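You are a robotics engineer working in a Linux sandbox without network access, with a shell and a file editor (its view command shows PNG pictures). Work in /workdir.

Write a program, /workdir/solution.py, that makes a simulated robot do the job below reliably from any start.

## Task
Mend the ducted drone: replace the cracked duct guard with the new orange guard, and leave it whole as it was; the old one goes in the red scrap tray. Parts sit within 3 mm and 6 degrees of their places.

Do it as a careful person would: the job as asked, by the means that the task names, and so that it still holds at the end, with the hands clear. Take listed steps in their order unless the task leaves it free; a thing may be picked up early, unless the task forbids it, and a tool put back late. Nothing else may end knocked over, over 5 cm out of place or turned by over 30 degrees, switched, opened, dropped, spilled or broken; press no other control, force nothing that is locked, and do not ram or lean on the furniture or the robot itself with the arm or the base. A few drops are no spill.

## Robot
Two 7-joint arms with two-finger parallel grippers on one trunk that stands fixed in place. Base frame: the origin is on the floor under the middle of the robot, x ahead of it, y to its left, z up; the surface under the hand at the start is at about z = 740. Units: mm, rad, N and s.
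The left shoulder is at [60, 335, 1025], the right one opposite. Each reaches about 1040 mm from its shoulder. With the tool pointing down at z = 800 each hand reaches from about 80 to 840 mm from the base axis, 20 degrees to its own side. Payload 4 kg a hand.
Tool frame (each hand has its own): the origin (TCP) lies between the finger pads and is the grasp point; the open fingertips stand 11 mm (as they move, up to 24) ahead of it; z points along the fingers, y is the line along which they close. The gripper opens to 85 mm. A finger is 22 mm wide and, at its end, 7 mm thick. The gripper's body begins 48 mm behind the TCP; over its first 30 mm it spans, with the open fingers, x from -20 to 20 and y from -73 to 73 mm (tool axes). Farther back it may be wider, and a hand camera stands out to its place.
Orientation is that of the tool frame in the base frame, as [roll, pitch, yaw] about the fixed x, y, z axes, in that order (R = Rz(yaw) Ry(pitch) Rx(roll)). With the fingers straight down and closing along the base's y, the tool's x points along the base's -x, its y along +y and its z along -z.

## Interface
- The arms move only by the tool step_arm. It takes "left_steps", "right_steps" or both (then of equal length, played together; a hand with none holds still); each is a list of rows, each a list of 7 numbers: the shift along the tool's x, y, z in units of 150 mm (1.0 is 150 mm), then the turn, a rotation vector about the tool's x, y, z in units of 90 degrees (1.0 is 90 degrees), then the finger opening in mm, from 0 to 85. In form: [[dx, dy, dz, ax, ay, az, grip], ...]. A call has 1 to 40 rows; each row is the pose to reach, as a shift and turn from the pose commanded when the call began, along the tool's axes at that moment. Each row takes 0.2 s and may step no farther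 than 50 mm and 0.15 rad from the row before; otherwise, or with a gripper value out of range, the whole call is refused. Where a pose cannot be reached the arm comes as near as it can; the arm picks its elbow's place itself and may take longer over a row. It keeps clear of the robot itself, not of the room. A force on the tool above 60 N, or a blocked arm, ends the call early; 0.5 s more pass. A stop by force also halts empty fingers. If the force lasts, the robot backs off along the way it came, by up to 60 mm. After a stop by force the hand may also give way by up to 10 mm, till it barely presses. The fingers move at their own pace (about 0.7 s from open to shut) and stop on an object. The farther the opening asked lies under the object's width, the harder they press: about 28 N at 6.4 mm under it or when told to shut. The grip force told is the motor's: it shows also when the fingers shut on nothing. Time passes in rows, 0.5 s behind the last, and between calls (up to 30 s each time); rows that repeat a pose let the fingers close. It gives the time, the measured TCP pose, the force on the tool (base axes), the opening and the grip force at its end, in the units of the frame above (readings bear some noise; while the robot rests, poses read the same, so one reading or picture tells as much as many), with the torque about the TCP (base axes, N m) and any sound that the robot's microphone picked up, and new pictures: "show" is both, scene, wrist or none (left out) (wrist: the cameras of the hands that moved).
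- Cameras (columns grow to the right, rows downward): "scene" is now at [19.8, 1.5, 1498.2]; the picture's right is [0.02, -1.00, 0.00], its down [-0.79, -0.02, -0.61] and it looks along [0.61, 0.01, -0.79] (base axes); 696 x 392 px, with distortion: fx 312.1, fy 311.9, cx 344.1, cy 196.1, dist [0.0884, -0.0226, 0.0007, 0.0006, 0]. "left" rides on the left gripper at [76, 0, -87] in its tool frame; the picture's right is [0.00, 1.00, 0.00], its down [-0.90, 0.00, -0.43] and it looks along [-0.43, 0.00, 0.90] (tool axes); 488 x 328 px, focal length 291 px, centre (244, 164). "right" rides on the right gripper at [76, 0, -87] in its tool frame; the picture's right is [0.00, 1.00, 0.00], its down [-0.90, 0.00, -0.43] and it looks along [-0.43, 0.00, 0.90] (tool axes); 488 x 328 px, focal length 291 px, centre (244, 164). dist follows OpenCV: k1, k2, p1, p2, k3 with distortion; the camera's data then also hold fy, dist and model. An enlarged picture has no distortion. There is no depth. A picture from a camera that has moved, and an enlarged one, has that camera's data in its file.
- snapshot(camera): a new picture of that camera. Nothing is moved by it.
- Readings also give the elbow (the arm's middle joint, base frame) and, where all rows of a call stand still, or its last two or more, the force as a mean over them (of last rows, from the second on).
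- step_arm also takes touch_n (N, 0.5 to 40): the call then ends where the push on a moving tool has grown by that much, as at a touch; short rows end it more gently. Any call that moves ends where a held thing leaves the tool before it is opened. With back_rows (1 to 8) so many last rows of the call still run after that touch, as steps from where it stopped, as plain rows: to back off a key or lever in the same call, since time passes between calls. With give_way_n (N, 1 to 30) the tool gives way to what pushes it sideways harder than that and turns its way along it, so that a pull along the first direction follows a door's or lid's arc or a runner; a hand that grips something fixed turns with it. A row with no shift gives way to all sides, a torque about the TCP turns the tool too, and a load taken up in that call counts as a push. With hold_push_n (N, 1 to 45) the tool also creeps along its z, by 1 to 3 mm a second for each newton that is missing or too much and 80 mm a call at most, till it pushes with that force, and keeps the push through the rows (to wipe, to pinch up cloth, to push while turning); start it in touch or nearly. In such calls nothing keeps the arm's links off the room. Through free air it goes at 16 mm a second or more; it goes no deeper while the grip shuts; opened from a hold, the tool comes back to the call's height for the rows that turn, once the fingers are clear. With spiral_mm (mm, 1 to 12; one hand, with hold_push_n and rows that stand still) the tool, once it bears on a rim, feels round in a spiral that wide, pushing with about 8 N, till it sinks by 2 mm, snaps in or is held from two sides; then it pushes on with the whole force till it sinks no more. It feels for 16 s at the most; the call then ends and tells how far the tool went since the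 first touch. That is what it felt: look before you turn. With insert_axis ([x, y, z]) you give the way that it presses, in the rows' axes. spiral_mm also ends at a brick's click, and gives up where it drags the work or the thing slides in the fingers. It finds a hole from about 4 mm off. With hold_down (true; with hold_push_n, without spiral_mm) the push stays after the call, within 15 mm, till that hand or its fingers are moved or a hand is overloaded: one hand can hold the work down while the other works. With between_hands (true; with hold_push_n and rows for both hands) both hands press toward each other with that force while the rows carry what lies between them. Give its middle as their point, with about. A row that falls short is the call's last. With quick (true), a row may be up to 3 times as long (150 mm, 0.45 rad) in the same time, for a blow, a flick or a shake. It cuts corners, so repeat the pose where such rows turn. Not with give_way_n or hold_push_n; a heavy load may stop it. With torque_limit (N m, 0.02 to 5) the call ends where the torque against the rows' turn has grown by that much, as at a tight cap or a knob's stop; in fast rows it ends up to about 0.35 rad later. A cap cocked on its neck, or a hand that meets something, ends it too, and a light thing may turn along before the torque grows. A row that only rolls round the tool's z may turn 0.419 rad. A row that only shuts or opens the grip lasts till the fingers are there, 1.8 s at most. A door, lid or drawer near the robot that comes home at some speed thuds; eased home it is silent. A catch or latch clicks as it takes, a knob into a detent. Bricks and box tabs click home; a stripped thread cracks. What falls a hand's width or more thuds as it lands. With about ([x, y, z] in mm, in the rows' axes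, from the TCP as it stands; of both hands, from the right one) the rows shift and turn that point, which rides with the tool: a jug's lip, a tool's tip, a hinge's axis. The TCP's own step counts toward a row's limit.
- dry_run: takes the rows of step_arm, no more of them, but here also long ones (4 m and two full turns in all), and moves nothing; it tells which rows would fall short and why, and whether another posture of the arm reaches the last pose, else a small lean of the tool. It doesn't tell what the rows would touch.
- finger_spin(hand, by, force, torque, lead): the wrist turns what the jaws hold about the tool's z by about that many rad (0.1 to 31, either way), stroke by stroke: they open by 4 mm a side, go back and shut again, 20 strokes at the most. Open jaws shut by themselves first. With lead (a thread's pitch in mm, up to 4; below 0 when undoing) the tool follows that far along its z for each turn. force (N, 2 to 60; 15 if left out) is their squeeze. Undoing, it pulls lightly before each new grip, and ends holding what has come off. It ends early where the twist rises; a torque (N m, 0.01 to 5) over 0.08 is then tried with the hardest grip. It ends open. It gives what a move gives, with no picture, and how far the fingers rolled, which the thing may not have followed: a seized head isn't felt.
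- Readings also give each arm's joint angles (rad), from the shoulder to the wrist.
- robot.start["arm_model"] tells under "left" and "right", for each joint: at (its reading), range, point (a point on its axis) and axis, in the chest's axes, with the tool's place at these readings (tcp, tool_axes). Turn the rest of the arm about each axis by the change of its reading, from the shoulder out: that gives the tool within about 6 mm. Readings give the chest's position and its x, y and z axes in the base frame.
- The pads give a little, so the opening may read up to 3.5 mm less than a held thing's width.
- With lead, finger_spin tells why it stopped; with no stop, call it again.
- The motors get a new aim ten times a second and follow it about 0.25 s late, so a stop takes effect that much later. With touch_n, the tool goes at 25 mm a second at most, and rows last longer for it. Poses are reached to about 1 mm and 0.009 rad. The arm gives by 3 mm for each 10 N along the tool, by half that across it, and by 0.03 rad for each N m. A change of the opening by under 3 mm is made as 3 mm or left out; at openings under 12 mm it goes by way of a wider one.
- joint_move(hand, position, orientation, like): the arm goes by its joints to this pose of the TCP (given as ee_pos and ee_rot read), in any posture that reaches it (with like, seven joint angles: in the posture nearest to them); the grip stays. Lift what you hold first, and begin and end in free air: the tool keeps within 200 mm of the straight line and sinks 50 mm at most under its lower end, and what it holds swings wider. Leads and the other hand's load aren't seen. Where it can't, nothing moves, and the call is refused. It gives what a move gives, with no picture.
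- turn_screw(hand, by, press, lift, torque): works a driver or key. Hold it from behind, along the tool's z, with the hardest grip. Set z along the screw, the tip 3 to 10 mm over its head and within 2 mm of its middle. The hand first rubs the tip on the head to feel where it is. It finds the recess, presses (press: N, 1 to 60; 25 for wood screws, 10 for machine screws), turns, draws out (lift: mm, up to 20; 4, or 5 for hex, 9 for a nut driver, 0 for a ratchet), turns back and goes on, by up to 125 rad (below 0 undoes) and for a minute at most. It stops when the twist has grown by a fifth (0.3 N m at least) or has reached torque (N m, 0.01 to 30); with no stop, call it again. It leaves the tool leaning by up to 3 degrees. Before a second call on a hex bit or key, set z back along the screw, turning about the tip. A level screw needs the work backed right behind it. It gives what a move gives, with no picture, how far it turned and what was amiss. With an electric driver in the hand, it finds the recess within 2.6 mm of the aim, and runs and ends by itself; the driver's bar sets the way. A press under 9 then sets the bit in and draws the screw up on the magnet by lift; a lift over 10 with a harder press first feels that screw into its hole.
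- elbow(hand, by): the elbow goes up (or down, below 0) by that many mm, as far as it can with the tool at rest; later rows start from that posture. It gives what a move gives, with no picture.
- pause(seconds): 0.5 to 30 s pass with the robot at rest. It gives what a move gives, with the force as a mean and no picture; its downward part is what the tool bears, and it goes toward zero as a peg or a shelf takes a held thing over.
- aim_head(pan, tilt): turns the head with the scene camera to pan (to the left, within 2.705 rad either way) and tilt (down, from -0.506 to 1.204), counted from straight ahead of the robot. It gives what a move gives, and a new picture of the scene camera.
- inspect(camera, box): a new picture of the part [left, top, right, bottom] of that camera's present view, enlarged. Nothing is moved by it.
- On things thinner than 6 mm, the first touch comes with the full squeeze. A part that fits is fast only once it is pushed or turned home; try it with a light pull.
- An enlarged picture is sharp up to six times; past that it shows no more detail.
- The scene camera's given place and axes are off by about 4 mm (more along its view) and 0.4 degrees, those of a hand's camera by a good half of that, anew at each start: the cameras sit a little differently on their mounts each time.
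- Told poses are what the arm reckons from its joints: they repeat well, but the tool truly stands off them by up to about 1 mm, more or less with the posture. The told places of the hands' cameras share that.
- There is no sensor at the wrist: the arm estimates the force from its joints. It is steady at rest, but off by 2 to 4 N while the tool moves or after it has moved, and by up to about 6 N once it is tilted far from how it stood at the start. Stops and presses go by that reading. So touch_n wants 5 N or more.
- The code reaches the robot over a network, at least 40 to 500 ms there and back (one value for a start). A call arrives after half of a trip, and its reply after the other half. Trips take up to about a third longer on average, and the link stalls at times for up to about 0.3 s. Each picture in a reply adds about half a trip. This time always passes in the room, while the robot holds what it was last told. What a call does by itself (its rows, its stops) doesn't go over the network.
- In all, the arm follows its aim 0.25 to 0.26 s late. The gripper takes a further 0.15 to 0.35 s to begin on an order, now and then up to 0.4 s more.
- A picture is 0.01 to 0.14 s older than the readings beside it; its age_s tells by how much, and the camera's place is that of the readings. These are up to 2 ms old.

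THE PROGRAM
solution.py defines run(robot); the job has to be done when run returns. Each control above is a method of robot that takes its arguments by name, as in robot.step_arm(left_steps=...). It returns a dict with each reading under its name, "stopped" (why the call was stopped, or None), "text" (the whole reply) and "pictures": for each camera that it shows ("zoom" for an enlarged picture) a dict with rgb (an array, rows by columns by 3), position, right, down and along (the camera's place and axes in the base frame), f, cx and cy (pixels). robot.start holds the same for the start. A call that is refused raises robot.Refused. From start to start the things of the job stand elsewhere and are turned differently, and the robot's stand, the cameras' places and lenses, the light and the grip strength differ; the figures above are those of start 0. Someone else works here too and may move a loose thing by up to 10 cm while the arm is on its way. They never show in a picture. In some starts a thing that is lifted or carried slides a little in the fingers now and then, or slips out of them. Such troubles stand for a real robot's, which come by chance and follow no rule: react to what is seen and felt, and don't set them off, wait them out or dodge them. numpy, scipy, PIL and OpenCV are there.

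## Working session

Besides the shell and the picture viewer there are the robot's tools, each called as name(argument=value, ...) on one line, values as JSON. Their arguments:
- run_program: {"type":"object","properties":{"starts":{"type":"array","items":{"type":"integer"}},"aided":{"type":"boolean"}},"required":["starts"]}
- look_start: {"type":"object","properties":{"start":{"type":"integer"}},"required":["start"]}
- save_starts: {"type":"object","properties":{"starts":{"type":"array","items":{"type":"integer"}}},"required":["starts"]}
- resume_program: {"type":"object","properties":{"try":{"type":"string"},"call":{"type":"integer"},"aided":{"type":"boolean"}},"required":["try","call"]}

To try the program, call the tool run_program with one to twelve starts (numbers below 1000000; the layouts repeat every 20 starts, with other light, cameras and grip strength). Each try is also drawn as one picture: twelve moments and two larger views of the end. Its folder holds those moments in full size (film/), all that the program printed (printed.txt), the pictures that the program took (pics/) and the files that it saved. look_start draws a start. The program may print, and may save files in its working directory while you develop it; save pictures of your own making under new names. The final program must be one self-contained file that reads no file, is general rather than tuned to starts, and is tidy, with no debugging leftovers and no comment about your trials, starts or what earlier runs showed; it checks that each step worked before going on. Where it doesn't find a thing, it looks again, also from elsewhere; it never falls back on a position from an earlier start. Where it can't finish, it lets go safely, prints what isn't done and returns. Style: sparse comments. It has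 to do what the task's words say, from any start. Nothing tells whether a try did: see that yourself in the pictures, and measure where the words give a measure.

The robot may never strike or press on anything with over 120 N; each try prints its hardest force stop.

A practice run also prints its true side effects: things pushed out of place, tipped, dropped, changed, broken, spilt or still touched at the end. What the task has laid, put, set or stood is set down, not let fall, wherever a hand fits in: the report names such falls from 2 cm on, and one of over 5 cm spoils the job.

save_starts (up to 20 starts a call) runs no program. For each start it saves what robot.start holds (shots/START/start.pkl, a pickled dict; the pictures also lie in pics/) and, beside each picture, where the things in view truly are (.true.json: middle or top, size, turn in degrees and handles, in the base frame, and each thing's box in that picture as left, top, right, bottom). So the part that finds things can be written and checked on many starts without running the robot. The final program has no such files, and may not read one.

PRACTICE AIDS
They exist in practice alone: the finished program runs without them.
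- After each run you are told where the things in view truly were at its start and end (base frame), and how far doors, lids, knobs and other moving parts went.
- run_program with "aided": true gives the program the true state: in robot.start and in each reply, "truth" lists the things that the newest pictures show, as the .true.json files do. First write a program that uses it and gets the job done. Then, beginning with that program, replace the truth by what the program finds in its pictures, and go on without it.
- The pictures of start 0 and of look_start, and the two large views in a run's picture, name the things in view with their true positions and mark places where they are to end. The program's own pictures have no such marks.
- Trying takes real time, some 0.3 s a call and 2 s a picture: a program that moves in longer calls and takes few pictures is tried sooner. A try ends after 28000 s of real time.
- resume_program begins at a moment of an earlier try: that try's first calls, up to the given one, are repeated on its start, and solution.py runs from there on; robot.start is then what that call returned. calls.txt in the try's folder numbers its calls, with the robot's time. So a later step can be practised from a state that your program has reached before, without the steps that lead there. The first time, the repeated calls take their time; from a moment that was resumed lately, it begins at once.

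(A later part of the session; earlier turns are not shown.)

```bash
cd /workdir && wc -l dev/src/*.py && cat dev/mk.sh && cat dev/src/c_job.py
```

```text
  641 dev/src/a_vision.py
  225 dev/src/b_arm.py
  598 dev/src/c_job.py
   91 dev/src/z_debug.py
 1555 total
#!/bin/bash
# mk.sh        -> debug build;  mk.sh final -> clean build;  mk.sh x file -> debug build + experiment
cd /workdir
cat dev/src/a_vision.py dev/src/b_arm.py dev/src/c_job.py > solution.py
if [ "$1" != final ]; then cat dev/src/z_debug.py >> solution.py; fi
if [ "$1" = x ]; then cat $2 >> solution.py; fi
python -m py_compile solution.py && wc -l solution.py


# ---------------------------------------------------------------- the job

# A grip is on a point of the part, with the hand turned about the part's axis and leaning from it.
# Heights over the seat: at entry the part first meets the drone, at hover it is lined up.
# margin: the room it is carried with, in case it slides in the fingers.
Grip = namedtuple("Grip", "point width open turns leans depth", defaults=[range(-24, 25, 6), 0])
Kind = namedtuple("Kind", "main overturned top entry hover margin snaps")
Hold = namedtuple("Hold", "grip hand twist")
STEEP = range(72, 193, 6)
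CANOPY = Kind(Grip((0, 0, 10), 30, 50, (0, 180)), Grip((0, 0, 19), 30, 60, range(0, 360, 90), STEEP, 8),
              top=28, entry=7, hover=20, margin=18, snaps=True)
PROPELLER = Kind(Grip((0, 0, 7.8), 12, 26, range(0, 360, 20)), Grip((-22, 0, 3), 0, 24, (60, 180, 300), STEEP, 21),
                 top=16, entry=7, hover=18, margin=14, snaps=True)
GUARD = Kind(Grip((-45, 0, 8), 25, 38, range(0, 360, 90)), None,
             top=24, entry=14, hover=30, margin=32, snaps=False)

AHEAD = (600, 0)
STANDING = (99, 99, 1.5, 0.4, 0.4, 99)


def cheapest(options, surcharge, limit=np.inf):
    """The best option of (cost, option) pairs, asking for no more surcharges than it must."""
    best = None
    for cost, option in sorted(options, key=lambda pair: pair[0]):
        if cost < limit and (total := cost + surcharge(option)) < limit:
            best, limit = option, total
    return best


class Part(Body):
    """A part and its seat, which is given in the axes of the drone's frame."""

    def __init__(self, name, shape, kind, seat, at):
        super().__init__(name, shape, at)
        self.kind, self.seat = kind, seat
        self.grip, self.depot, self.tried = kind.main, None, []

    def hand_on(self, grip, turn, lean):
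        """The pose of a hand that holds it, in its own frame."""
        tip = pose(z=0.1 * abs(lean) * (grip is self.kind.main), pitch=-lean)
        return pose(yaw=turn) @ pose(*grip.point) @ tip @ DOWN @ pose(z=-fingertip(grip.width))

    def holds(self):
        """All ways to grip it as it lies, each with a cost for being less useful."""
        grip = self.kind.main
        for turn, lean in itertools.product(grip.turns, grip.leans):
            yield abs(lean), Hold(grip, self.hand_on(grip, turn, lean), np.eye(4))
        grip = self.kind.overturned
        for turn, lean in itertools.product(grip.turns, grip.leans) if grip else ():
            hand, pinched = self.hand_on(grip, turn, lean) @ pose(yaw=180), pose(yaw=turn) @ pose(*grip.point)
            room = apply(self.pose @ hand, hand_outline(grip.open))[:, 2].min() - self.heights[0] - 3
            deepest, twist = np.clip(room, 0, grip.depth), pinched @ pose(roll=self.shape.twist) @ inv(pinched)
            for depth in (deepest, deepest / 2, -3):
                yield 0.5 * lean + 6 * max(8 - depth, 0) + deepest - depth, Hold(grip, hand @ pose(z=depth), twist)

    @property
    def middle(self):
        return apply(self.pose, (0, 0, self.kind.top / 2))

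    @property
    def heights(self):
        """Its lowest and its highest point."""
        heights = apply(self.pose, np.vstack([self.shape.creases[:, :3], self.shape.skin]))[:, 2]
        return heights.min(), heights.max()


class Job:
    def __init__(self, robot):
        self.robot = robot
        self.arms = self.left, self.right = Arm(robot, "left"), Arm(robot, "right")
        self.head = None
        self.frame = Body("drone", frame_shape(), pose(*AHEAD, FRAME_Z))
        self.tray = Body("scrap tray", TrayShape(), pose(*AHEAD, BOARD_Z))
        self.old = Part("cracked guard", guard_shape("grey"), GUARD, pose(), self.frame.pose)
        self.new = Part("orange guard", guard_shape("orange"), GUARD, pose(), pose(*AHEAD, BOARD_Z))
        self.parts, self.seated, self.spots = [self.old, self.new], [self.old], []

    # ---- seeing

    def group(self, body):
        """The bodies that move with this one, put level unless it has fallen."""
        if body is not self.frame and body not in self.seated:
            body.pose = body.pose if body.fallen else level(body.pose)
            return [body]
        self.frame.pose = level(self.frame.pose)
        for part in self.seated:
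            part.pose = self.frame.pose @ part.seat
        return [self.frame] + self.seated

    def others(self, body=None):
        return [other for other in [self.frame, self.tray, self.left.fingers, self.right.fingers] + self.parts
                if other is not body]

    def match(self, views, bodies, pivot=None):
        if bodies[0] is self.tray:
            views = [view.reds() for view in views]
        return Match(views, bodies, self.others(), level(bodies[0].pose) if pivot is None else pivot)

    def follow(self, views, body):
        """Finds a body close to where it is thought to be."""
        group = self.group(body)
        if body.fallen:
            match = FreeMatch(views, group, self.others(), body.pose)
            return match.search((8, 8, 8, 12, 12, 12), (4, 4, 4, 8, 8, 20), guesses=3).accept()
        turn = min(np.degrees(10 / group[0].shape.radius), 30)
        if not self.match(views, group).search((16, 16, 0, 0, 0, turn), STANDING).accept():
            return False
        if body in self.seated:
            match = self.match(views, [body]).search((1, 1, 0, 0, 0, 0), (1, 1, 1, 0.3, 0.3, 2))
            if not match.accept() and match.quality < 0.25 and body.kind.snaps:
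                self.seated.remove(body)
                raise Trouble(f"the {body.name} has left its seat")
        return True

    def scan(self, camera, body, middle, reach):
        """Looks for a body, turned any way, within reach of a place."""
        lead = self.group(body)[0]
        known = lead.pose
        lead.pose = pose(*middle, known[2, 3], yaw=yaw_of(known))
        view = camera.view(lead.pose, reach + lead.shape.radius)
        match = self.match([view], self.group(body))
        match.search((reach, reach, 0, 0, 0, lead.shape.period / 2), (99, 99, 3, 0.6, 0.6, 99), guesses=8)
        found = match.accept()
        ray = lead.pose[:3, 3] - view.eye
        place = view.eye + ray * (known[2, 3] - view.eye[2]) / ray[2]
        lead.pose = pose(*place, yaw=yaw_of(lead.pose)) if found else known
        lead.turn_near(yaw_of(known))
        self.group(body)
        return found

    def free_arm(self, place):
        arm = min(self.arms, key=lambda arm: (arm.load is not None, -arm.side * place[1]))
        self.clear_view(arm)
        return arm

    def search(self, body):
        """Looks for a standing body where it was last, then all over the table, then with a hand."""
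        last = self.group(body)[0].pose[:2, 3]
        tiles = sorted(itertools.product((330, 600), (-400, -130, 130, 400)), key=lambda tile: norm(tile - last))
        self.clear_view()
        if any(self.scan(self.head, body, tile, 140) for tile in [last] + tiles):
            return
        for place in last + [(20, 0), (0, 100), (0, -100), (-120, 0)]:
            arm = self.free_arm(place)
            arm.travel(self.lookout(arm, place, 210), 880, grip=85)
            if self.scan(arm.camera, body, place, 90):
                return
        raise Trouble(f"the {body.name} is not to be seen")

    def peer(self, part, place, reach):
        """The best match of a part lying at any slant near a place, seen from high up and then from two sides."""
        arm = self.free_arm(place)

        def view(place, height, aside, radius):
            arm.travel(self.lookout(arm, place + (0, aside), height), 880, grip=85)
            return arm.camera.view(pose(*place, FRAME_Z - 10), radius + part.shape.radius)

        far = view(place, 210, 0, reach)
        hint = any_pose([far], part, self.others(part), (*place, FRAME_Z), (reach, reach, 42), guesses=16).found
        ray = apply(hint, (0, 0, part.kind.top / 2)) - far.eye
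        middle = far.eye + ray * (FRAME_Z - far.eye[2]) / ray[2]
        near = [view(middle[:2], 100 + part.shape.radius, aside, 25) for aside in (-40, 40)]
        return any_pose(near, part, self.others(part), middle, (22, 22, 45), guesses=8, hint=hint)

    def strays(self, part):
        """Places round the drone where the head sees some small thing that is not known, the likeliest first."""
        self.clear_view()
        square = np.array([(u, v, 0) for u in range(-135, 136, 5) for v in range(-135, 136, 5)])
        found, places = [], []
        for offset in itertools.product((-200, 70), (-270, 0, 270)):
            middle = np.append(self.frame.pose[:2, 3] + offset, BOARD_Z)
            clutter = self.head.view(pose(*middle), 150).clutter_at(middle + square, self.others(part))
            found += [(score, place[:2]) for score, place in zip(clutter, middle + square) if score > 0.3]
        for _, place in sorted(found, key=lambda pair: norm(pair[1] - part.middle[:2]) / 2000 - pair[0]):
            if all(norm(place - other) > 50 for other in places):
                places.append(place)
        return places[:6]

    def haunts(self, part):
        """Where a fallen part may lie, and within what reach."""
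        yield part.middle[:2], 100
        yield from ((place, part.shape.radius) for place in self.strays(part))
        yield from ((apply(self.frame.pose, (*duct, 0))[:2], 40) for duct in DUCTS)
        yield self.tray.pose[:2, 3], 100

    def find_fallen(self, part):
        matches = []
        for place, reach in self.haunts(part):
            with contextlib.suppress(OutOfReach):
                matches.append(self.peer(part, place, reach))
                if matches[-1].quality > part.shape.sure:
                    break
        best = max(matches, key=quality_of, default=None)
        if not best or not best.accept(0.8):
            raise Trouble(f"the {part.name} is not to be seen")
        part.pose, part.fallen = best.bodies[0].pose, True

    def clear_view(self, spared=None):
        """Takes the arms out of the way, all but the spared one."""
        for arm in self.arms:
            if arm is not spared and arm.load:
                x, y, z = (380, 380 * arm.side, FRAME_Z + 30) - arm.load.pose[:3, 3]
                arm.travel(pose(x, y, z) @ arm.aim, self.floor(arm))
            elif arm is not spared and gap(arm.hand, arm.home) > 10:
                arm.rest()

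    def lookout(self, arm, place, height):
        """The hand's pose for looking at a place from above."""
        above = pose(x=45 - 0.35 * height, z=height)
        hands = (pose(*place, BOARD_Z + 30, pitch=-lean) @ above @ DOWN for lean in range(0, 61, 3))
        return min(hands, key=lambda hand: max(arm.stretch(hand), WRIST_REACH))

    def approach(self, arm, body, hover, focus, grip=None):
        """Brings the hand to hover() and finds the body from there; follows it if it has been moved."""
        for _ in range(6):
            self.clear_view(arm)
            arm.travel(hover(), self.floor(arm), grip)
            views = [arm.camera.view(at, radius) for at, radius in focus()]
            if arm.load:
                self.check_hold(arm, views[-1])
            if not self.follow(views, body):
                self.search(body)
            elif gap(hover(), arm.hand) < 12 and angle(hover(), arm.hand) < 8:
                return views
        raise Trouble(f"the {body.name} cannot be made out from close by")

    def check_hold(self, arm, view):
        """Measures how the load sits in the fingers."""
        part, pivot = arm.load, arm.hand @ pose(z=fingertip(arm.opening) - 4)
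        match, sigma = self.match([view], [part], pivot), (5, 0.6, 5, 1.5, 15, 30)
        match.search((2, 0, 2, 0, 3, 0), sigma)
        for span in [(12, 0, 12, 0, 30, 0)] + [(6, 0, 6, 0, 0, 60), (10, 0, 10, 0, 30, 60)] * (part.kind is PROPELLER):
            if match.quality < 0.65:
                match.search(span, sigma, guesses=4)
        if match.quality < 0.5:
            free = FreeMatch([view], [part], self.others(), pivot)
            match = max(match, free.search((8, 4, 8, 30, 30, 30), (6, 2, 6, 30, 30, 30), guesses=6), key=quality_of)
        if abs(arm.opening - part.grip.width) > 4 or not match.accept():
            raise Trouble(f"the {part.name} is no longer well held")
        arm.hold = inv(arm.hand) @ part.pose

    def view_from_above(self, arm, body, height):
        return self.approach(arm, body, lambda: self.lookout(arm, body.pose[:2, 3], height),
                             lambda: [(body.pose, 0.7 * height)], grip=85)[0]

    def views_of_drone(self):
        """Pictures of the whole drone from several heights, each taken only when asked for."""
        return (self.view_from_above(self.nearer_arm(), self.frame, height) for height in (128, 150, 110))

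    def survey(self):
        for arm in self.arms:
            arm.rest()
            arm.calibrate()
        self.head = Camera(self.robot, "scene", self.robot.aim_head(pan=0.0, tilt=0.95)["pictures"]["scene"])
        for body in (self.frame, self.tray, self.new):
            self.search(body)
        self.spots, from_afar = self.free_spots(), self.frame.pose
        propellers = [("green propeller", propeller_shape("green"), PROPELLER),
                      ("white propeller", propeller_shape("white"), PROPELLER)]
        seats = [(pose(z=20.1), [("canopy", canopy_shape(), CANOPY)])] + [(pose(*duct, 14), propellers) for duct in DUCTS]
        for view in self.views_of_drone():
            seats = [(seat, options) for seat, options in seats if not self.note_part(view, seat, options)]
            if not seats:
                if gap(self.frame.pose, from_afar) < 18:
                    self.head.shift((self.frame.pose - from_afar)[:3, 3])
                return
        raise Trouble("the drone's canopy and propellers are not all to be seen")

    def note_part(self, view, seat, options):
        """Notes which of these parts is on a seat, and how it is turned."""
        parts = [Part(name, shape, kind, seat, self.frame.pose @ seat) for name, shape, kind in options]
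        span = (1, 1, 0, 0, 0, parts[0].shape.period / 2)
        best = max((self.match([view], [part]).search(span, (1, 1, 1, 0.3, 0.3, 99), guesses=4) for part in parts),
                   key=quality_of)
        if not best.accept():
            return False
        part = best.bodies[0]
        part.seat = seat @ pose(yaw=yaw_of(inv(self.frame.pose) @ part.pose))
        self.parts.append(part)
        self.seated.append(part)
< truncated lines 296-305 >
...   for view in self.views_of_drone():
            self.match([view], [self.frame]).search((1, 1, 0, 0, 0, 0), (1, 1, 1, 0.3, 0.3, 1)).accept()
            parts = [part for part in parts if not self.sits(view, part)]
            if not parts:
                break
        return parts

    def scrapped(self):
        """Whether the cracked guard is seen lying within the tray's walls."""
        view = self.view_from_above(self.right, self.old, 190)
        if not self.follow([view], self.tray):
            self.search(self.tray)
        ducts = apply(inv(self.tray.pose) @ self.old.pose, [(*duct, 0) for duct in DUCTS])
        return np.abs(ducts).max() < 70

    def free_spots(self):
        """Bare places on the table between the robot and the drone, the handiest first."""
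        x, y = self.frame.pose[:2, 3]
        view = self.head.view(pose(x - 230, y, TABLE_Z), 260)
        busy = norm(view.directions, axis=2)
        disc = np.array([(u, v, 0) for u in range(-50, 51, 3) for v in range(-50, 51, 3) if np.hypot(u, v) < 50])
        spots = [np.array([u, v, TABLE_Z]) for u in x - np.arange(175, 300, 10) for v in y + np.arange(-240, 241, 10)]
        side = self.nearer_arm().side
        return sorted(spots, key=lambda spot: norm(spot[:2] - (x, y + 30 * side))
                      + 3000 * np.mean(lookup(busy, view.project(spot + disc)[None]) > 0.6))

    # ---- handling

    def nearer_arm(self):
        return self.left if self.frame.pose[1, 3] > 0 else self.right

    def floor(self, arm):
        """The height at which the hand and its load pass over everything."""
        top = max([FRAME_Z + 27] + [part.heights[1] for part in self.parts if part is not arm.load])
        if arm.load:
            return top + arm.load.kind.margin + arm.hand[2, 3] - arm.load.heights[0]
        return top + 40

    def seat_of(self, part):
        return level(self.frame.pose @ part.seat)

    def usual_grasp(self, arm, part):
        """The hand's pose for gripping a standing part, leaning just enough to reach both it and its seat."""
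        turn = yaw_of(part.seat)
        if part not in self.seated:
            part.turn_near(turn + arm.handy_yaw)
        for lean in range(0, 21, 2):
            hand = part.hand_on(part.kind.main, wrap(turn, 180) - turn if part.kind is CANOPY else -turn, lean)
            if max(arm.stretch(raised(at @ hand, 30)) for at in (self.seat_of(part), part.pose)) < WRIST_REACH:
                break
        return level(part.pose) @ hand

    def hindrance(self, arm, part, hand, opening):
        """A cost for straining the arm, and for each point of the hand that would meet something on its way in."""
        points = apply(hand, hand_outline(opening))
        met = points[:, 2] < (TABLE_Z if arm.load else np.clip(part.heights[0], TABLE_Z, BOARD_Z))
        for body in self.parts + [self.frame, self.tray]:
            if body is not part and gap(body.pose, hand) < body.shape.radius + 110 + 2.5 * tilt_of(hand @ DOWN):
                back = inv(body.pose)
                met |= body.shape.hides(apply(back, points), apply(back @ hand, (0, 0, -900)), slack=-1)
        return max(arm.strain(hand), arm.strain(raised(hand, 100))) + 20 * np.sqrt(met.sum())

    def choose_hold(self, arm, part):
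        """Of all holds on a fallen part, the one that keeps the hand most upright and clear of other things."""
        options = []
        for cost, hold in part.holds():
            hand = part.pose @ hold.hand
            tilt = tilt_of(hand @ DOWN)
            cost += 0.3 * tilt + 3 * max(tilt - 24, 0) + 0.15 * angle(hand, arm.home)
            cost += 25 * sum(angle(hand, tried) < 20 and gap(hand, tried) < 15 for tried in part.tried)
            options.append((cost, hold))

        def surcharge(hold):
            strain = min(map(arm.strain, part.alike(raised(self.seat_of(part), 30)) @ hold.hand))
            return self.hindrance(arm, part, part.pose @ hold.hand, hold.grip.open) + strain * (hold.grip is part.kind.main)

        hold = cheapest(options, surcharge, 300)
        if not hold:
            raise Trouble(f"the {part.name} lies where no hand gets at it")
        part.tried.append(part.pose @ hold.hand)
        return hold

    def close_on(self, arm, part, grip, grasp, short):
        """Goes from the pose short to the grasp and shuts the fingers."""
        arm.settle(short, 0.9)
        if arm.go(grasp, pace=4, touch_n=8):
            arm.settle(grasp, 0.6)
        elif grip is not part.kind.main and gap(arm.hand, grasp) < 9:
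            arm.go(arm.aim @ pose(z=-2), contact=True)
        else:
            raise Trouble(f"the fingers met something on their way to the {part.name}")
        arm.go(grip=max(grip.width - 15, 0), wait=5, contact=True)
        if grip is part.kind.main and abs(arm.opening - grip.width) > 3.5:
            raise Trouble(f"the fingers did not shut on the {part.name}")
        arm.load, arm.hold, part.grip, part.fallen = part, inv(arm.hand) @ part.pose, grip, False

    def pick(self, arm, part):
        grip = part.kind.main
        clear = part.kind.top - grip.point[2] + 3
        self.approach(arm, part, lambda: raised(self.usual_grasp(arm, part), clear + 15),
                      lambda: [(part.pose, part.shape.radius + 22)], grip=grip.open)
        grasp = self.usual_grasp(arm, part)
        self.close_on(arm, part, grip, grasp, raised(grasp, clear))
        if part not in self.seated:
            part.depot = level(part.pose)
            return
        self.seated.remove(part)
        if not arm.lift():
            self.seated.append(part)
            raise Trouble(f"the {part.name} does not come off")

    def pick_fallen(self, arm, part):
        hold = self.choose_hold(arm, part)
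        self.clear_view(arm)
        arm.travel(part.pose @ hold.hand @ pose(z=-50), self.floor(arm) + 15, hold.grip.open, gently=True)
        if not self.follow([arm.camera.view(part.pose, part.shape.radius + 15)], part) and hold.grip is part.kind.main:
            raise Trouble(f"the {part.name} does not lie as it seemed to")
        self.close_on(arm, part, hold.grip, part.pose @ hold.hand, part.pose @ hold.hand @ pose(z=-40))
        if not arm.lift():
            self.let_go(arm)
            raise Trouble(f"the {part.name} is caught")
        if arm.opening < 5:
            # A pinched blade twists till it lies flat between the pads.
            arm.hold = arm.hold @ hold.twist
        if hold.grip is part.kind.main:
            self.check_hold(arm, arm.camera.view(part.pose, part.shape.radius + 10))

    def turn_up(self, arm, part):
        """Lays an overturned part down as nearly upright as the hand allows, so that it settles on its foot."""
        spot, opening, options = self.parking_place(arm, part)[:3, 3], part.grip.open, []
        for yaw, tilt, roll in itertools.product(range(0, 360, 15), range(0, 61, 6), range(0, 360, 20)):
            hand = pose(yaw=yaw, pitch=tilt) @ DOWN @ pose(yaw=roll)
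            at = hand @ arm.hold
            foot = (*at[:2, 3], apply(at, part.shape.creases[:, :3])[:, 2].min())
            hand = pose(*(spot - foot)) @ hand
            fall = max(TABLE_Z + 5 - apply(hand, hand_outline(opening))[:, 2].min(), 2)
            options.append((max(tilt_of(at), 35) + 0.3 * tilt + fall, raised(hand, fall)))
        hand = cheapest(options, lambda hand: self.hindrance(arm, part, hand, opening))
        arm.travel(raised(hand, 20), 880)
        arm.go(hand, pace=2, touch_n=6, contact=True)
        arm.load = None
        arm.go(grip=opening, wait=5, contact=True)
        arm.go(raised(arm.aim @ pose(z=-60), 5), pace=6, contact=True)
        arm.rest()

    def let_go(self, arm):
        part, arm.load = arm.load, None
        arm.go(grip=part.grip.open, wait=4, contact=True)
        arm.go(raised(arm.aim, part.kind.top - part.grip.point[2] + 18), pace=12, contact=True)

    def set_down(self, arm, target):
        part = arm.load
        arm.settle(arm.carrying(raised(target, 4)), 1.5)
        arm.go(arm.carrying(raised(target, -0.8)), pace=1.2, touch_n=7, contact=True)
        self.let_go(arm)
        if not self.follow([arm.camera.view(part.pose, part.shape.radius + 15)], part):
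            raise Trouble(f"the {part.name} does not stand where it was set down")

    def parking_place(self, arm, part):
        others = [body for body in self.parts + [self.frame, self.tray] if body is not part]
        for spot in self.spots:
            if (all(norm(spot[:2] - body.pose[:2, 3]) > 1.15 * body.shape.radius + 42 for body in others)
                    and arm.stretch(pose(*spot) @ pose(z=90) @ DOWN) < WRIST_REACH):
                return pose(*spot, yaw=yaw_of(part.seat))
        raise Trouble(f"there is no room for the {part.name}")

    def park(self, arm, part):
        target = self.parking_place(arm, part)
        arm.prefer(target)
        arm.travel(arm.carrying(raised(target, 25)), self.floor(arm))
        self.check_hold(arm, arm.camera.view(part.pose, 40))
        self.set_down(arm, target)

    def scrap(self, arm, part):
        arm.prefer(self.tray.pose)
        self.approach(arm, self.tray, lambda: arm.carrying(raised(level(self.tray.pose), 50)),
                      lambda: [(self.tray.pose, 150)])
        self.set_down(arm, raised(level(self.tray.pose), TRAY_FLOOR))

    def engaged(self, arm, part):
        self.check_hold(arm, arm.camera.view(part.pose, part.shape.radius + 5))
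        return gap(part.pose, self.seat_of(part)) < 4.3 and angle(part.pose, self.seat_of(part)) < 3

    def push_home(self, arm, part):
        """Lowers the load onto its seat, feels for the hole if it lands on the rim, and presses it in."""
        kind, seat, arm.heard = part.kind, self.seat_of(part), ""
        arm.settle(arm.carrying(raised(seat, kind.entry + 1.5)), 0.45)
        arm.go(arm.carrying(raised(seat, 2.5)), pace=1, touch_n=7, contact=True)
        if not self.engaged(arm, part):
            if not kind.snaps or angle(part.pose, seat) > 3:
                return False
            arm.press(9, spiral_mm=3)
            if "snap" not in arm.heard and not self.engaged(arm, part):
                return False
        for force in (21, 26, 31) if kind.snaps else (5,):
            if "snap" not in arm.heard:
                arm.press(force)
        return "snap" in arm.heard or not kind.snaps

    def fit(self, arm, part):
        kind = part.kind

        def focus():
            return [(self.frame.pose, 90)] + [(raised(self.seat_of(part), 8), 36)] * kind.snaps

        for _ in range(4):
            arm.prefer(self.seat_of(part))
            self.approach(arm, self.frame, lambda: arm.carrying(raised(self.seat_of(part), kind.hover)), focus)
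            if self.push_home(arm, part) or not arm.lift():
                self.seated.append(part)
                return self.let_go(arm)
        raise Trouble(f"the {part.name} does not go onto its seat")

    def fit_guard(self, arm, part):
        """Fits the guard and notes how it sits, within its play round the motors."""
        self.fit(arm, part)
        if self.unseated([part]):
            raise Trouble(f"the {part.name} does not sit right")
        seat = inv(self.frame.pose) @ part.pose
        part.seat = pose(*np.clip(seat[:2, 3], -0.6, 0.6), yaw=np.clip(yaw_of(seat), -0.5, 0.5))

    def put_aside(self, arm, part):
        """Lowers a load that is badly held till it touches down."""
        if part is self.old:
            target = raised(level(self.tray.pose), TRAY_FLOOR)
        else:
            target = part.depot if part is self.new else self.parking_place(arm, part)
        arm.prefer(target)
        hand = arm.carrying(target)
        if tilt_of(hand @ DOWN) > 30:
            hand = raised(pose(*target[:3, 3]) @ DOWN, 45)
        arm.travel(raised(hand, 30), self.floor(arm) + 10)
        arm.go(raised(hand, -8 if part.grip is part.kind.main else -20), pace=2, touch_n=6, contact=True)

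    def free_hand(self, arm):
        part = arm.load
        if not part:
            if gap(arm.hand, arm.home) > 10:
                arm.go(grip=min(max(arm.grip, arm.opening + 12), 85), wait=4, contact=True)
                arm.go(arm.aim @ pose(z=-50), pace=8, contact=True)
            return
        if arm.opening > part.grip.width - 4 and part not in self.seated:
            if arm.lift():
                self.clear_view(arm)
                self.put_aside(arm, part)
            elif gap(part.pose, self.seat_of(part)) < 8:
                self.seated.append(part)
        self.let_go(arm)

    def free_hands(self):
        for arm in sorted(self.arms, key=lambda arm: arm.load is not None):
            self.free_hand(arm)

    def recover(self, part):
        """Frees the hands and finds the part anew."""
        self.free_hands()
        (self.search if part in self.seated else self.find_fallen)(part)

    def move(self, arm, part, deliver):
        """Picks a part up and delivers it; after a mishap it starts anew from where the part is then."""
        for attempt in range(9):
            try:
                if attempt:
                    self.recover(part)
                if part in self.seated and deliver == self.fit:
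                    return
                (self.pick_fallen if part.fallen else self.pick)(arm, part)
                if part.grip is part.kind.main:
                    return deliver(arm, part)
                self.turn_up(arm, part)
            except Trouble as trouble:
                print("Once more, as", trouble)
        raise Trouble(f"the {part.name} could not be brought to its place")

    def mend(self):
        self.survey()
        small = [part for part in self.parts if part.kind.snaps]
        for part in small:
            self.move(self.nearer_arm(), part, self.park)
        self.move(self.right, self.old, self.scrap)
        self.move(self.left, self.new, self.fit_guard)
        for part in small[::-1]:
            self.move(self.nearer_arm(), part, self.fit)
        if not self.scrapped():
            self.move(self.right, self.old, self.scrap)
        return self.unseated(self.seated)

    def to_do(self):
        steps = [f"put the {part.name} on" for part in self.parts if part is not self.old and part not in self.seated]
        in_tray = self.old not in self.seated and gap(self.old.pose, self.tray.pose) < 35
        return ["put the cracked guard in the scrap tray"] * (not in_tray) + steps


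def run(robot):
    job = Job(robot)
    try:
        for part in job.mend():
            print(f"Not sure: the {part.name} is not seen squarely on its seat.")
    except (Trouble, robot.Refused) as trouble:
        print(f"Not done, as {trouble}. Still to do: {'; '.join(job.to_do()) or 'the last check'}.")
    for arm in job.arms:
        try:
            if arm.load:
                job.free_hand(arm)
            arm.rest()
        except (Trouble, robot.Refused) as trouble:
            print(f"The {arm.name} hand is not clear, as {trouble}.")
```

```bash
cd /workdir && sed -n 1,330p dev/src/a_vision.py
```

```text
"""Mend the ducted drone: swap its cracked duct guard for the new orange one.

Every thing is found by fitting the edges of its shape to the pictures.
Units are mm, N and degrees; poses are 4x4 matrices in the base frame.
"""
import contextlib
import copy
import functools
import itertools
from collections import namedtuple

import cv2
import numpy as np
from numpy.linalg import inv, norm
from scipy.spatial import cKDTree
from scipy.spatial.transform import Rotation

TABLE_Z = 740.0
BOARD_Z = 748.0
FRAME_Z = 781.0
TRAY_FLOOR = 4.0
DUCTS = [(-45, -45), (-45, 45), (45, -45), (45, 45)]
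COLOURS = {
    "orange": (0.60, 0.31, 0.09),
    "red": (0.66, 0.18, 0.16),
    "green": (0.19, 0.55, 0.26),
    "blue": (0.14, 0.33, 0.53),
    "white": (0.33, 0.33, 0.34),
    "grey": (0.33, 0.33, 0.34),
}


# ---------------------------------------------------------------- poses

def poses(rows):
    """Poses from rows of x, y, z, roll, pitch, yaw."""
    rows = np.atleast_2d(np.asarray(rows, float))
    result = np.tile(np.eye(4), (len(rows), 1, 1))
    result[:, :3, :3] = Rotation.from_euler("xyz", rows[:, 3:], degrees=True).as_matrix()
    result[:, :3, 3] = rows[:, :3]
    return result


def pose(x=0, y=0, z=0, roll=0, pitch=0, yaw=0):
    return poses([x, y, z, roll, pitch, yaw])[0]


def apply(at, points):
    return np.asarray(points, float) @ at[:3, :3].T + at[:3, 3]


def raised(at, height):
    return pose(z=height) @ at


def yaw_of(at):
    return np.degrees(np.arctan2(at[1, 0], at[0, 0]))


def tilt_of(at):
    return np.degrees(np.arccos(np.clip(at[2, 2], -1, 1)))


def level(at):
    return pose(*at[:3, 3], yaw=yaw_of(at))


def gap(a, b):
    return norm(a[:3, 3] - b[:3, 3])


def twist(a, b):
    return Rotation.from_matrix(a[:3, :3].T @ b[:3, :3]).as_rotvec()


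def angle(a, b):
    return np.degrees(norm(twist(a, b)))


def between(a, b, share):
    result = pose(*(a[:3, 3] + share * (b[:3, 3] - a[:3, 3])))
    result[:3, :3] = (Rotation.from_matrix(a[:3, :3]) * Rotation.from_rotvec(share * twist(a, b))).as_matrix()
    return result


def wrap(turn, period):
    return (turn + period / 2) % period - period / 2


# ---------------------------------------------------------------- shapes

def sampled(corners):
    """Points about 1 mm apart along a polyline, each followed by its direction."""
    corners = np.asarray(corners, float)
    rows = []
    for a, b in zip(corners, corners[1:]):
        count = max(1, round(norm(b - a)))
        rows += [[*(a + (b - a) * (k + 0.5) / count), *((b - a) / norm(b - a))] for k in range(count)]
    return np.array(rows)


class Shape:
    """The creases and round sides of a thing, and the solids that may hide them.

    skin: points that have its colour; marks: points that have not. rests: the ways it may lie, roughly.
    lookalikes: moves in its own frame that hardly change how it looks.
    twist: how far it turns about an edge that is pinched.
    """

    def __init__(self, colour=None, period=360, sure=0.45):
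        self.colour, self.period, self.sure = colour, period, sure
        self.creases = np.zeros((0, 6))
        self.skin, self.marks = np.zeros((0, 3)), np.zeros((0, 3))
        self.rests, self.lookalikes, self.twist = [np.eye(4)], [], 0
        self.rods, self.tubes, self.boxes = [], [], []

    def radius(self):
        return norm(self.creases[:, :2], axis=1).max()

    def path(self, corners, at=np.eye(4)):
        self.creases = np.vstack([self.creases, sampled(apply(at, corners))])

    def ring(self, radius, z, at=np.eye(4)):
        angles = np.linspace(0, 2 * np.pi, round(2 * np.pi * radius) + 1)
        self.path(np.c_[radius * np.cos(angles), radius * np.sin(angles), np.full(len(angles), z)], at)

    def tube(self, inner, outer, low, high, at=np.eye(4)):
        self.tubes.append((inv(at), inner, outer, low, high))

    def rod(self, radius, low, high, at=np.eye(4), bore=0):
        self.rods.append((at, radius, low, high))
        self.tube(bore, radius, low, high, at)

    def box(self, low, high, at=np.eye(4)):
        self.boxes.append((inv(at), np.array(low, float), np.array(high, float)))

    def lathe(self, profile, at=np.eye(4), bore=0):
        for radius, z in profile + ([(bore, profile[0][1]), (bore, profile[-1][1])] if bore else []):
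            self.ring(radius, z, at)
        for (r0, z0), (r1, z1) in zip(profile, profile[1:]):
            if r0 == r1:
                self.rod(r0, z0, z1, at, bore)
            elif z1 > z0:
                self.tube(bore, min(r0, r1), z0, z1, at)

    def paint(self, points, at=np.eye(4)):
        self.skin = np.vstack([self.skin, apply(at, points)])

    def edges(self, eye):
        rows = [self.creases]
        for at, radius, low, high in self.rods:
            x, y, _ = apply(inv(at), eye)
            if np.hypot(x, y) > radius:
                for bearing in np.arctan2(y, x) + np.array([1, -1]) * np.arccos(radius / np.hypot(x, y)):
                    side = radius * np.cos(bearing), radius * np.sin(bearing)
                    rows.append(sampled(apply(at, [(*side, low), (*side, high)])))
        return np.vstack(rows)

    def hides(self, points, eye, slack=0.15):
        """Which of the points the eye cannot see."""
        hidden = np.zeros(len(points), bool)
        for to_local, inner, outer, low, high in self.tubes:
            start = apply(to_local, points)
            ray = apply(to_local, eye) - start + 1e-9
            enter, leave = np.sort((np.array([[low + slack], [high - slack]]) - start[:, 2]) / ray[:, 2], axis=0)
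            enter, leave = np.maximum(enter, 0), np.minimum(leave, 1)
            start, ray = start[:, :2], ray[:, :2]
            closest = np.clip(-(start * ray).sum(1) / (ray * ray).sum(1), enter, leave)
            first, nearest, last = (norm(start + ray * t[:, None], axis=1) for t in (enter, closest, leave))
            hidden |= (enter < leave) & (nearest < outer - slack) & (np.maximum(first, last) > inner + slack)
        for to_local, low, high in self.boxes:
            start = apply(to_local, points)
            ray = apply(to_local, eye) - start + 1e-9
            enter, leave = np.sort([(low + slack - start) / ray, (high - slack - start) / ray], axis=0)
            hidden |= np.maximum(enter.max(1), 0) < np.minimum(leave.min(1), 1)
        return hidden


def frame_shape():
    shape = Shape(period=90, sure=0.33)
    shape.lathe([(15, 0), (15, 18), (13.5, 20.1), (5, 20.1), (5, 26), (4, 27)])
    for x, y in DUCTS:
        at = pose(x, y, yaw=np.degrees(np.arctan2(-y, -x)))
        shape.lathe([(8, 0), (8, 12.5), (6.6, 14)], at)
        shape.rod(1.2, 14, 19.5, at)
        shape.ring(13, 0, at)
        for side in (4.5, -4.5):
            shape.path([(14, side, 0), (36, side, 0)], at)
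    return shape


def guard_shape(colour):
    shape = Shape(colour, period=90, sure=0.38)
    shape.ring(16.4, 20)
    shape.tube(16.4, 30, 17.5, 20)
    for x, y in DUCTS:
        at = pose(x, y, yaw=np.degrees(np.arctan2(-y, -x)))
        shape.lathe([(36.9, 0), (36.9, 24)], at, bore=33.9)
        shape.lathe([(12, 0), (12, 4)], at, bore=8.6)
        for spoke in (at, at @ pose(yaw=120), at @ pose(yaw=240)):
            shape.box((12, -1.6, 0), (34, 1.6, 3.6), spoke)
            shape.paint([(35.4, 0, 24), (-35.4, 0, 24)], spoke)
            for side in (1.6, -1.6):
                shape.path([(13, side, 3.6), (33, side, 3.6)], spoke)
    for web in poses([(0, 0, 0, 0, 0, yaw) for yaw in range(0, 360, 90)]):
        shape.box((20, -10, 17.5), (54, 10, 20), web)
        shape.paint([(x, 0, 20) for x in range(22, 52, 5)], web)
    return shape


def propeller_shape(colour):
    shape = Shape(colour, period=120)
    shape.lathe([(6, 0), (6, 14), (4, 16)])
    pitch = 1 if colour == "green" else -1
    stations = [(5, 3.08, 1.88), (11.8, 5.5, 2.84), (21.6, 6.08, 2.3), (28.3, 4.45, 1.3), (31.7, 1.47, 0.35)]
    outline = [(r, side * width, 3 + side * pitch * rise)
               for side in (1, -1) for r, width, rise in stations[::side]]
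    for blade in (pose(), pose(yaw=120), pose(yaw=240)):
        shape.path(outline, blade)
        shape.tube(0, 6, -0.3, 0.3, blade @ pose(17, 0, 3, roll=23 * pitch) @ np.diag([2.3, 1, 1, 1]))
        shape.paint([(r, 0, 3) for r in (11, 15, 19, 23, 27)] + [(3, 0, 7), (3, 0, 13)], blade)
    shape.rests += [pose(roll=180), pose(roll=90), pose(pitch=90), pose(pitch=-90)]
    shape.lookalikes, shape.twist = [pose(z=6, roll=180)], -67 * pitch
    return shape


def canopy_shape():
    """Its lens looks along -x."""
    shape = Shape("blue")
    shape.lathe([(22.9, 0), (22.9, 2.5)])
    shape.ring(5.2, 0)
    shape.rod(12.5, 2.5, 8)
    shape.lathe([(6, 14.9), (6, 20.3)], pose(z=19, pitch=-90))
    for at, (a, b, length) in ((pose(z=17.8), (11, 11, 6.2)),
                               (pose(z=17.8, roll=90), (11, 6.2, 11)),
                               (pose(z=17.8, pitch=90), (6.2, 11, 11))):
        shape.box((-a, -b, -length - 3.9), (a, b, length + 3.9), at)
        for x, y in itertools.product((a, -a), (b, -b)):
            shape.rod(3.9, -length, length, at @ pose(x, y))
    shape.paint([(x, y, 28) for x in (-8, 0, 8) for y in (-8, 0, 8)])
    for side in poses([(0, 0, 0, 0, 0, yaw) for yaw in range(0, 360, 90)]):
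        shape.paint([(15, 9, 18), (15, -9, 18), (19, 0, 2.5), (12, 12, 0)], side)
    shape.marks = np.array([(-20.3, 0, 19)] + [(-18, 6 * np.cos(turn), 19 + 6 * np.sin(turn)) for turn in range(6)])
    shape.rests += [pose(roll=180), pose(roll=108), pose(roll=-108), pose(pitch=108), pose(pitch=-90)]
    shape.lookalikes = [pose(yaw=90), pose(yaw=180), pose(yaw=270)]
    return shape


class TrayShape(Shape):
    """Only its outline counts: the foot of each wall that faces the eye, the rim of the others."""

    def __init__(self):
        super().__init__("red", period=90, sure=0.6)
        self.walls = poses([(0, 0, 0, 0, 0, yaw) for yaw in range(0, 360, 90)])
        for wall in self.walls:
            self.box((103, -106, 0), (107.7, 106, 21.3), wall)
            self.path([(107.7, -98, 21.3), (107.7, 98, 21.3)], wall)
            self.paint([(94, y, 5) for y in range(-90, 91, 30)], wall)

    def edges(self, eye):
        heights = [1 if apply(inv(wall), eye)[0] > 107.7 else 21.3 for wall in self.walls]
        return np.vstack([sampled(apply(wall, [(107.7, -98, z), (107.7, 98, z)]))
                          for wall, z in zip(self.walls, heights)])


def fingertip(opening):
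    """How far the fingertips stand ahead of the TCP."""
    return np.interp(opening, (12, 26, 50, 60, 70, 85), (24.2, 23.7, 20.7, 18.6, 15.9, 10.5))


def gripper_shape(opening):
    """In the tool frame; the creases are those of the pads' faces toward the camera."""
    shape = Shape()
    tip, face = fingertip(opening), opening / 2 + 0.1
    for side in (np.eye(4), np.diag([1.0, -1, 1, 1])):
        shape.path([(11, face + 6.6, tip - 10), (11, face + 6.6, tip - 35)], side)
        shape.path([(11, face + 1.6, tip - 6), (11, face + 1.6, tip - 35)], side)
        shape.path([(11, face + 0.7, tip - 2.2), (11, face + 6.1, tip - 2.2)], side)
        shape.path([(11, face + 2.1, tip - 36.2), (11, face + 5.1, tip - 36.2)], side)
        shape.box((-11, face, tip - 38), (11, face + 6.6, tip - 1), side)
        shape.box((-9, face + 5, tip - 45), (9, face + 15, tip - 8), side)
        shape.box((-13, face + 1, tip - 90), (13, 75, tip - 41), side)
    return shape


@functools.cache
def hand_outline(opening):
    """Points all over those faces of the fingers, the gripper's body and its camera that go ahead."""
    shape = gripper_shape(opening)
    shape.box((-40, -73, -200), (40, 73, -66))
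    shape.box((40, -25, -130), (100, 25, -70))
    return np.vstack([apply(inv(to_local), [(x, y, high[2]) for x in np.linspace(low[0], high[0], 5)
                                            for y in np.linspace(low[1], high[1], 4 + int((high - low)[1] / 15))])
                      for to_local, low, high in shape.boxes])


class Body:
    def __init__(self, name, shape, at):
        self.name, self.shape, self.pose = name, shape, at
        self.fallen = False

    def alike(self, at):
        """The poses in which it looks as it does in this one."""
        return at @ poses([(0, 0, 0, 0, 0, turn) for turn in range(0, 360, self.shape.period)])

    def turn_near(self, yaw):
        """Takes, of the poses that look alike, the one whose yaw is nearest to this."""
        now = yaw_of(self.pose)
        self.pose = self.pose @ pose(yaw=yaw + wrap(now - yaw, self.shape.period) - now)


# ---------------------------------------------------------------- pictures

def camera_of(picture):
    camera = pose(*picture["position"])
    axes = np.array([picture[key] for key in ("right", "down", "along")]).T
    camera[:3, :3] = Rotation.from_matrix(axes).as_matrix()
    return camera


def lookup(image, uv, method=cv2.INTER_LINEAR):
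    return cv2.remap(image, np.asarray(uv, np.float32), None, method)


def doubled(dx, dy):
    """The direction across an edge as a doubled angle, which ignores which side is the brighter."""
    return np.array([dy * dy - dx * dx, -2 * dx * dy]) / (dx * dx + dy * dy + 1e-9)
```

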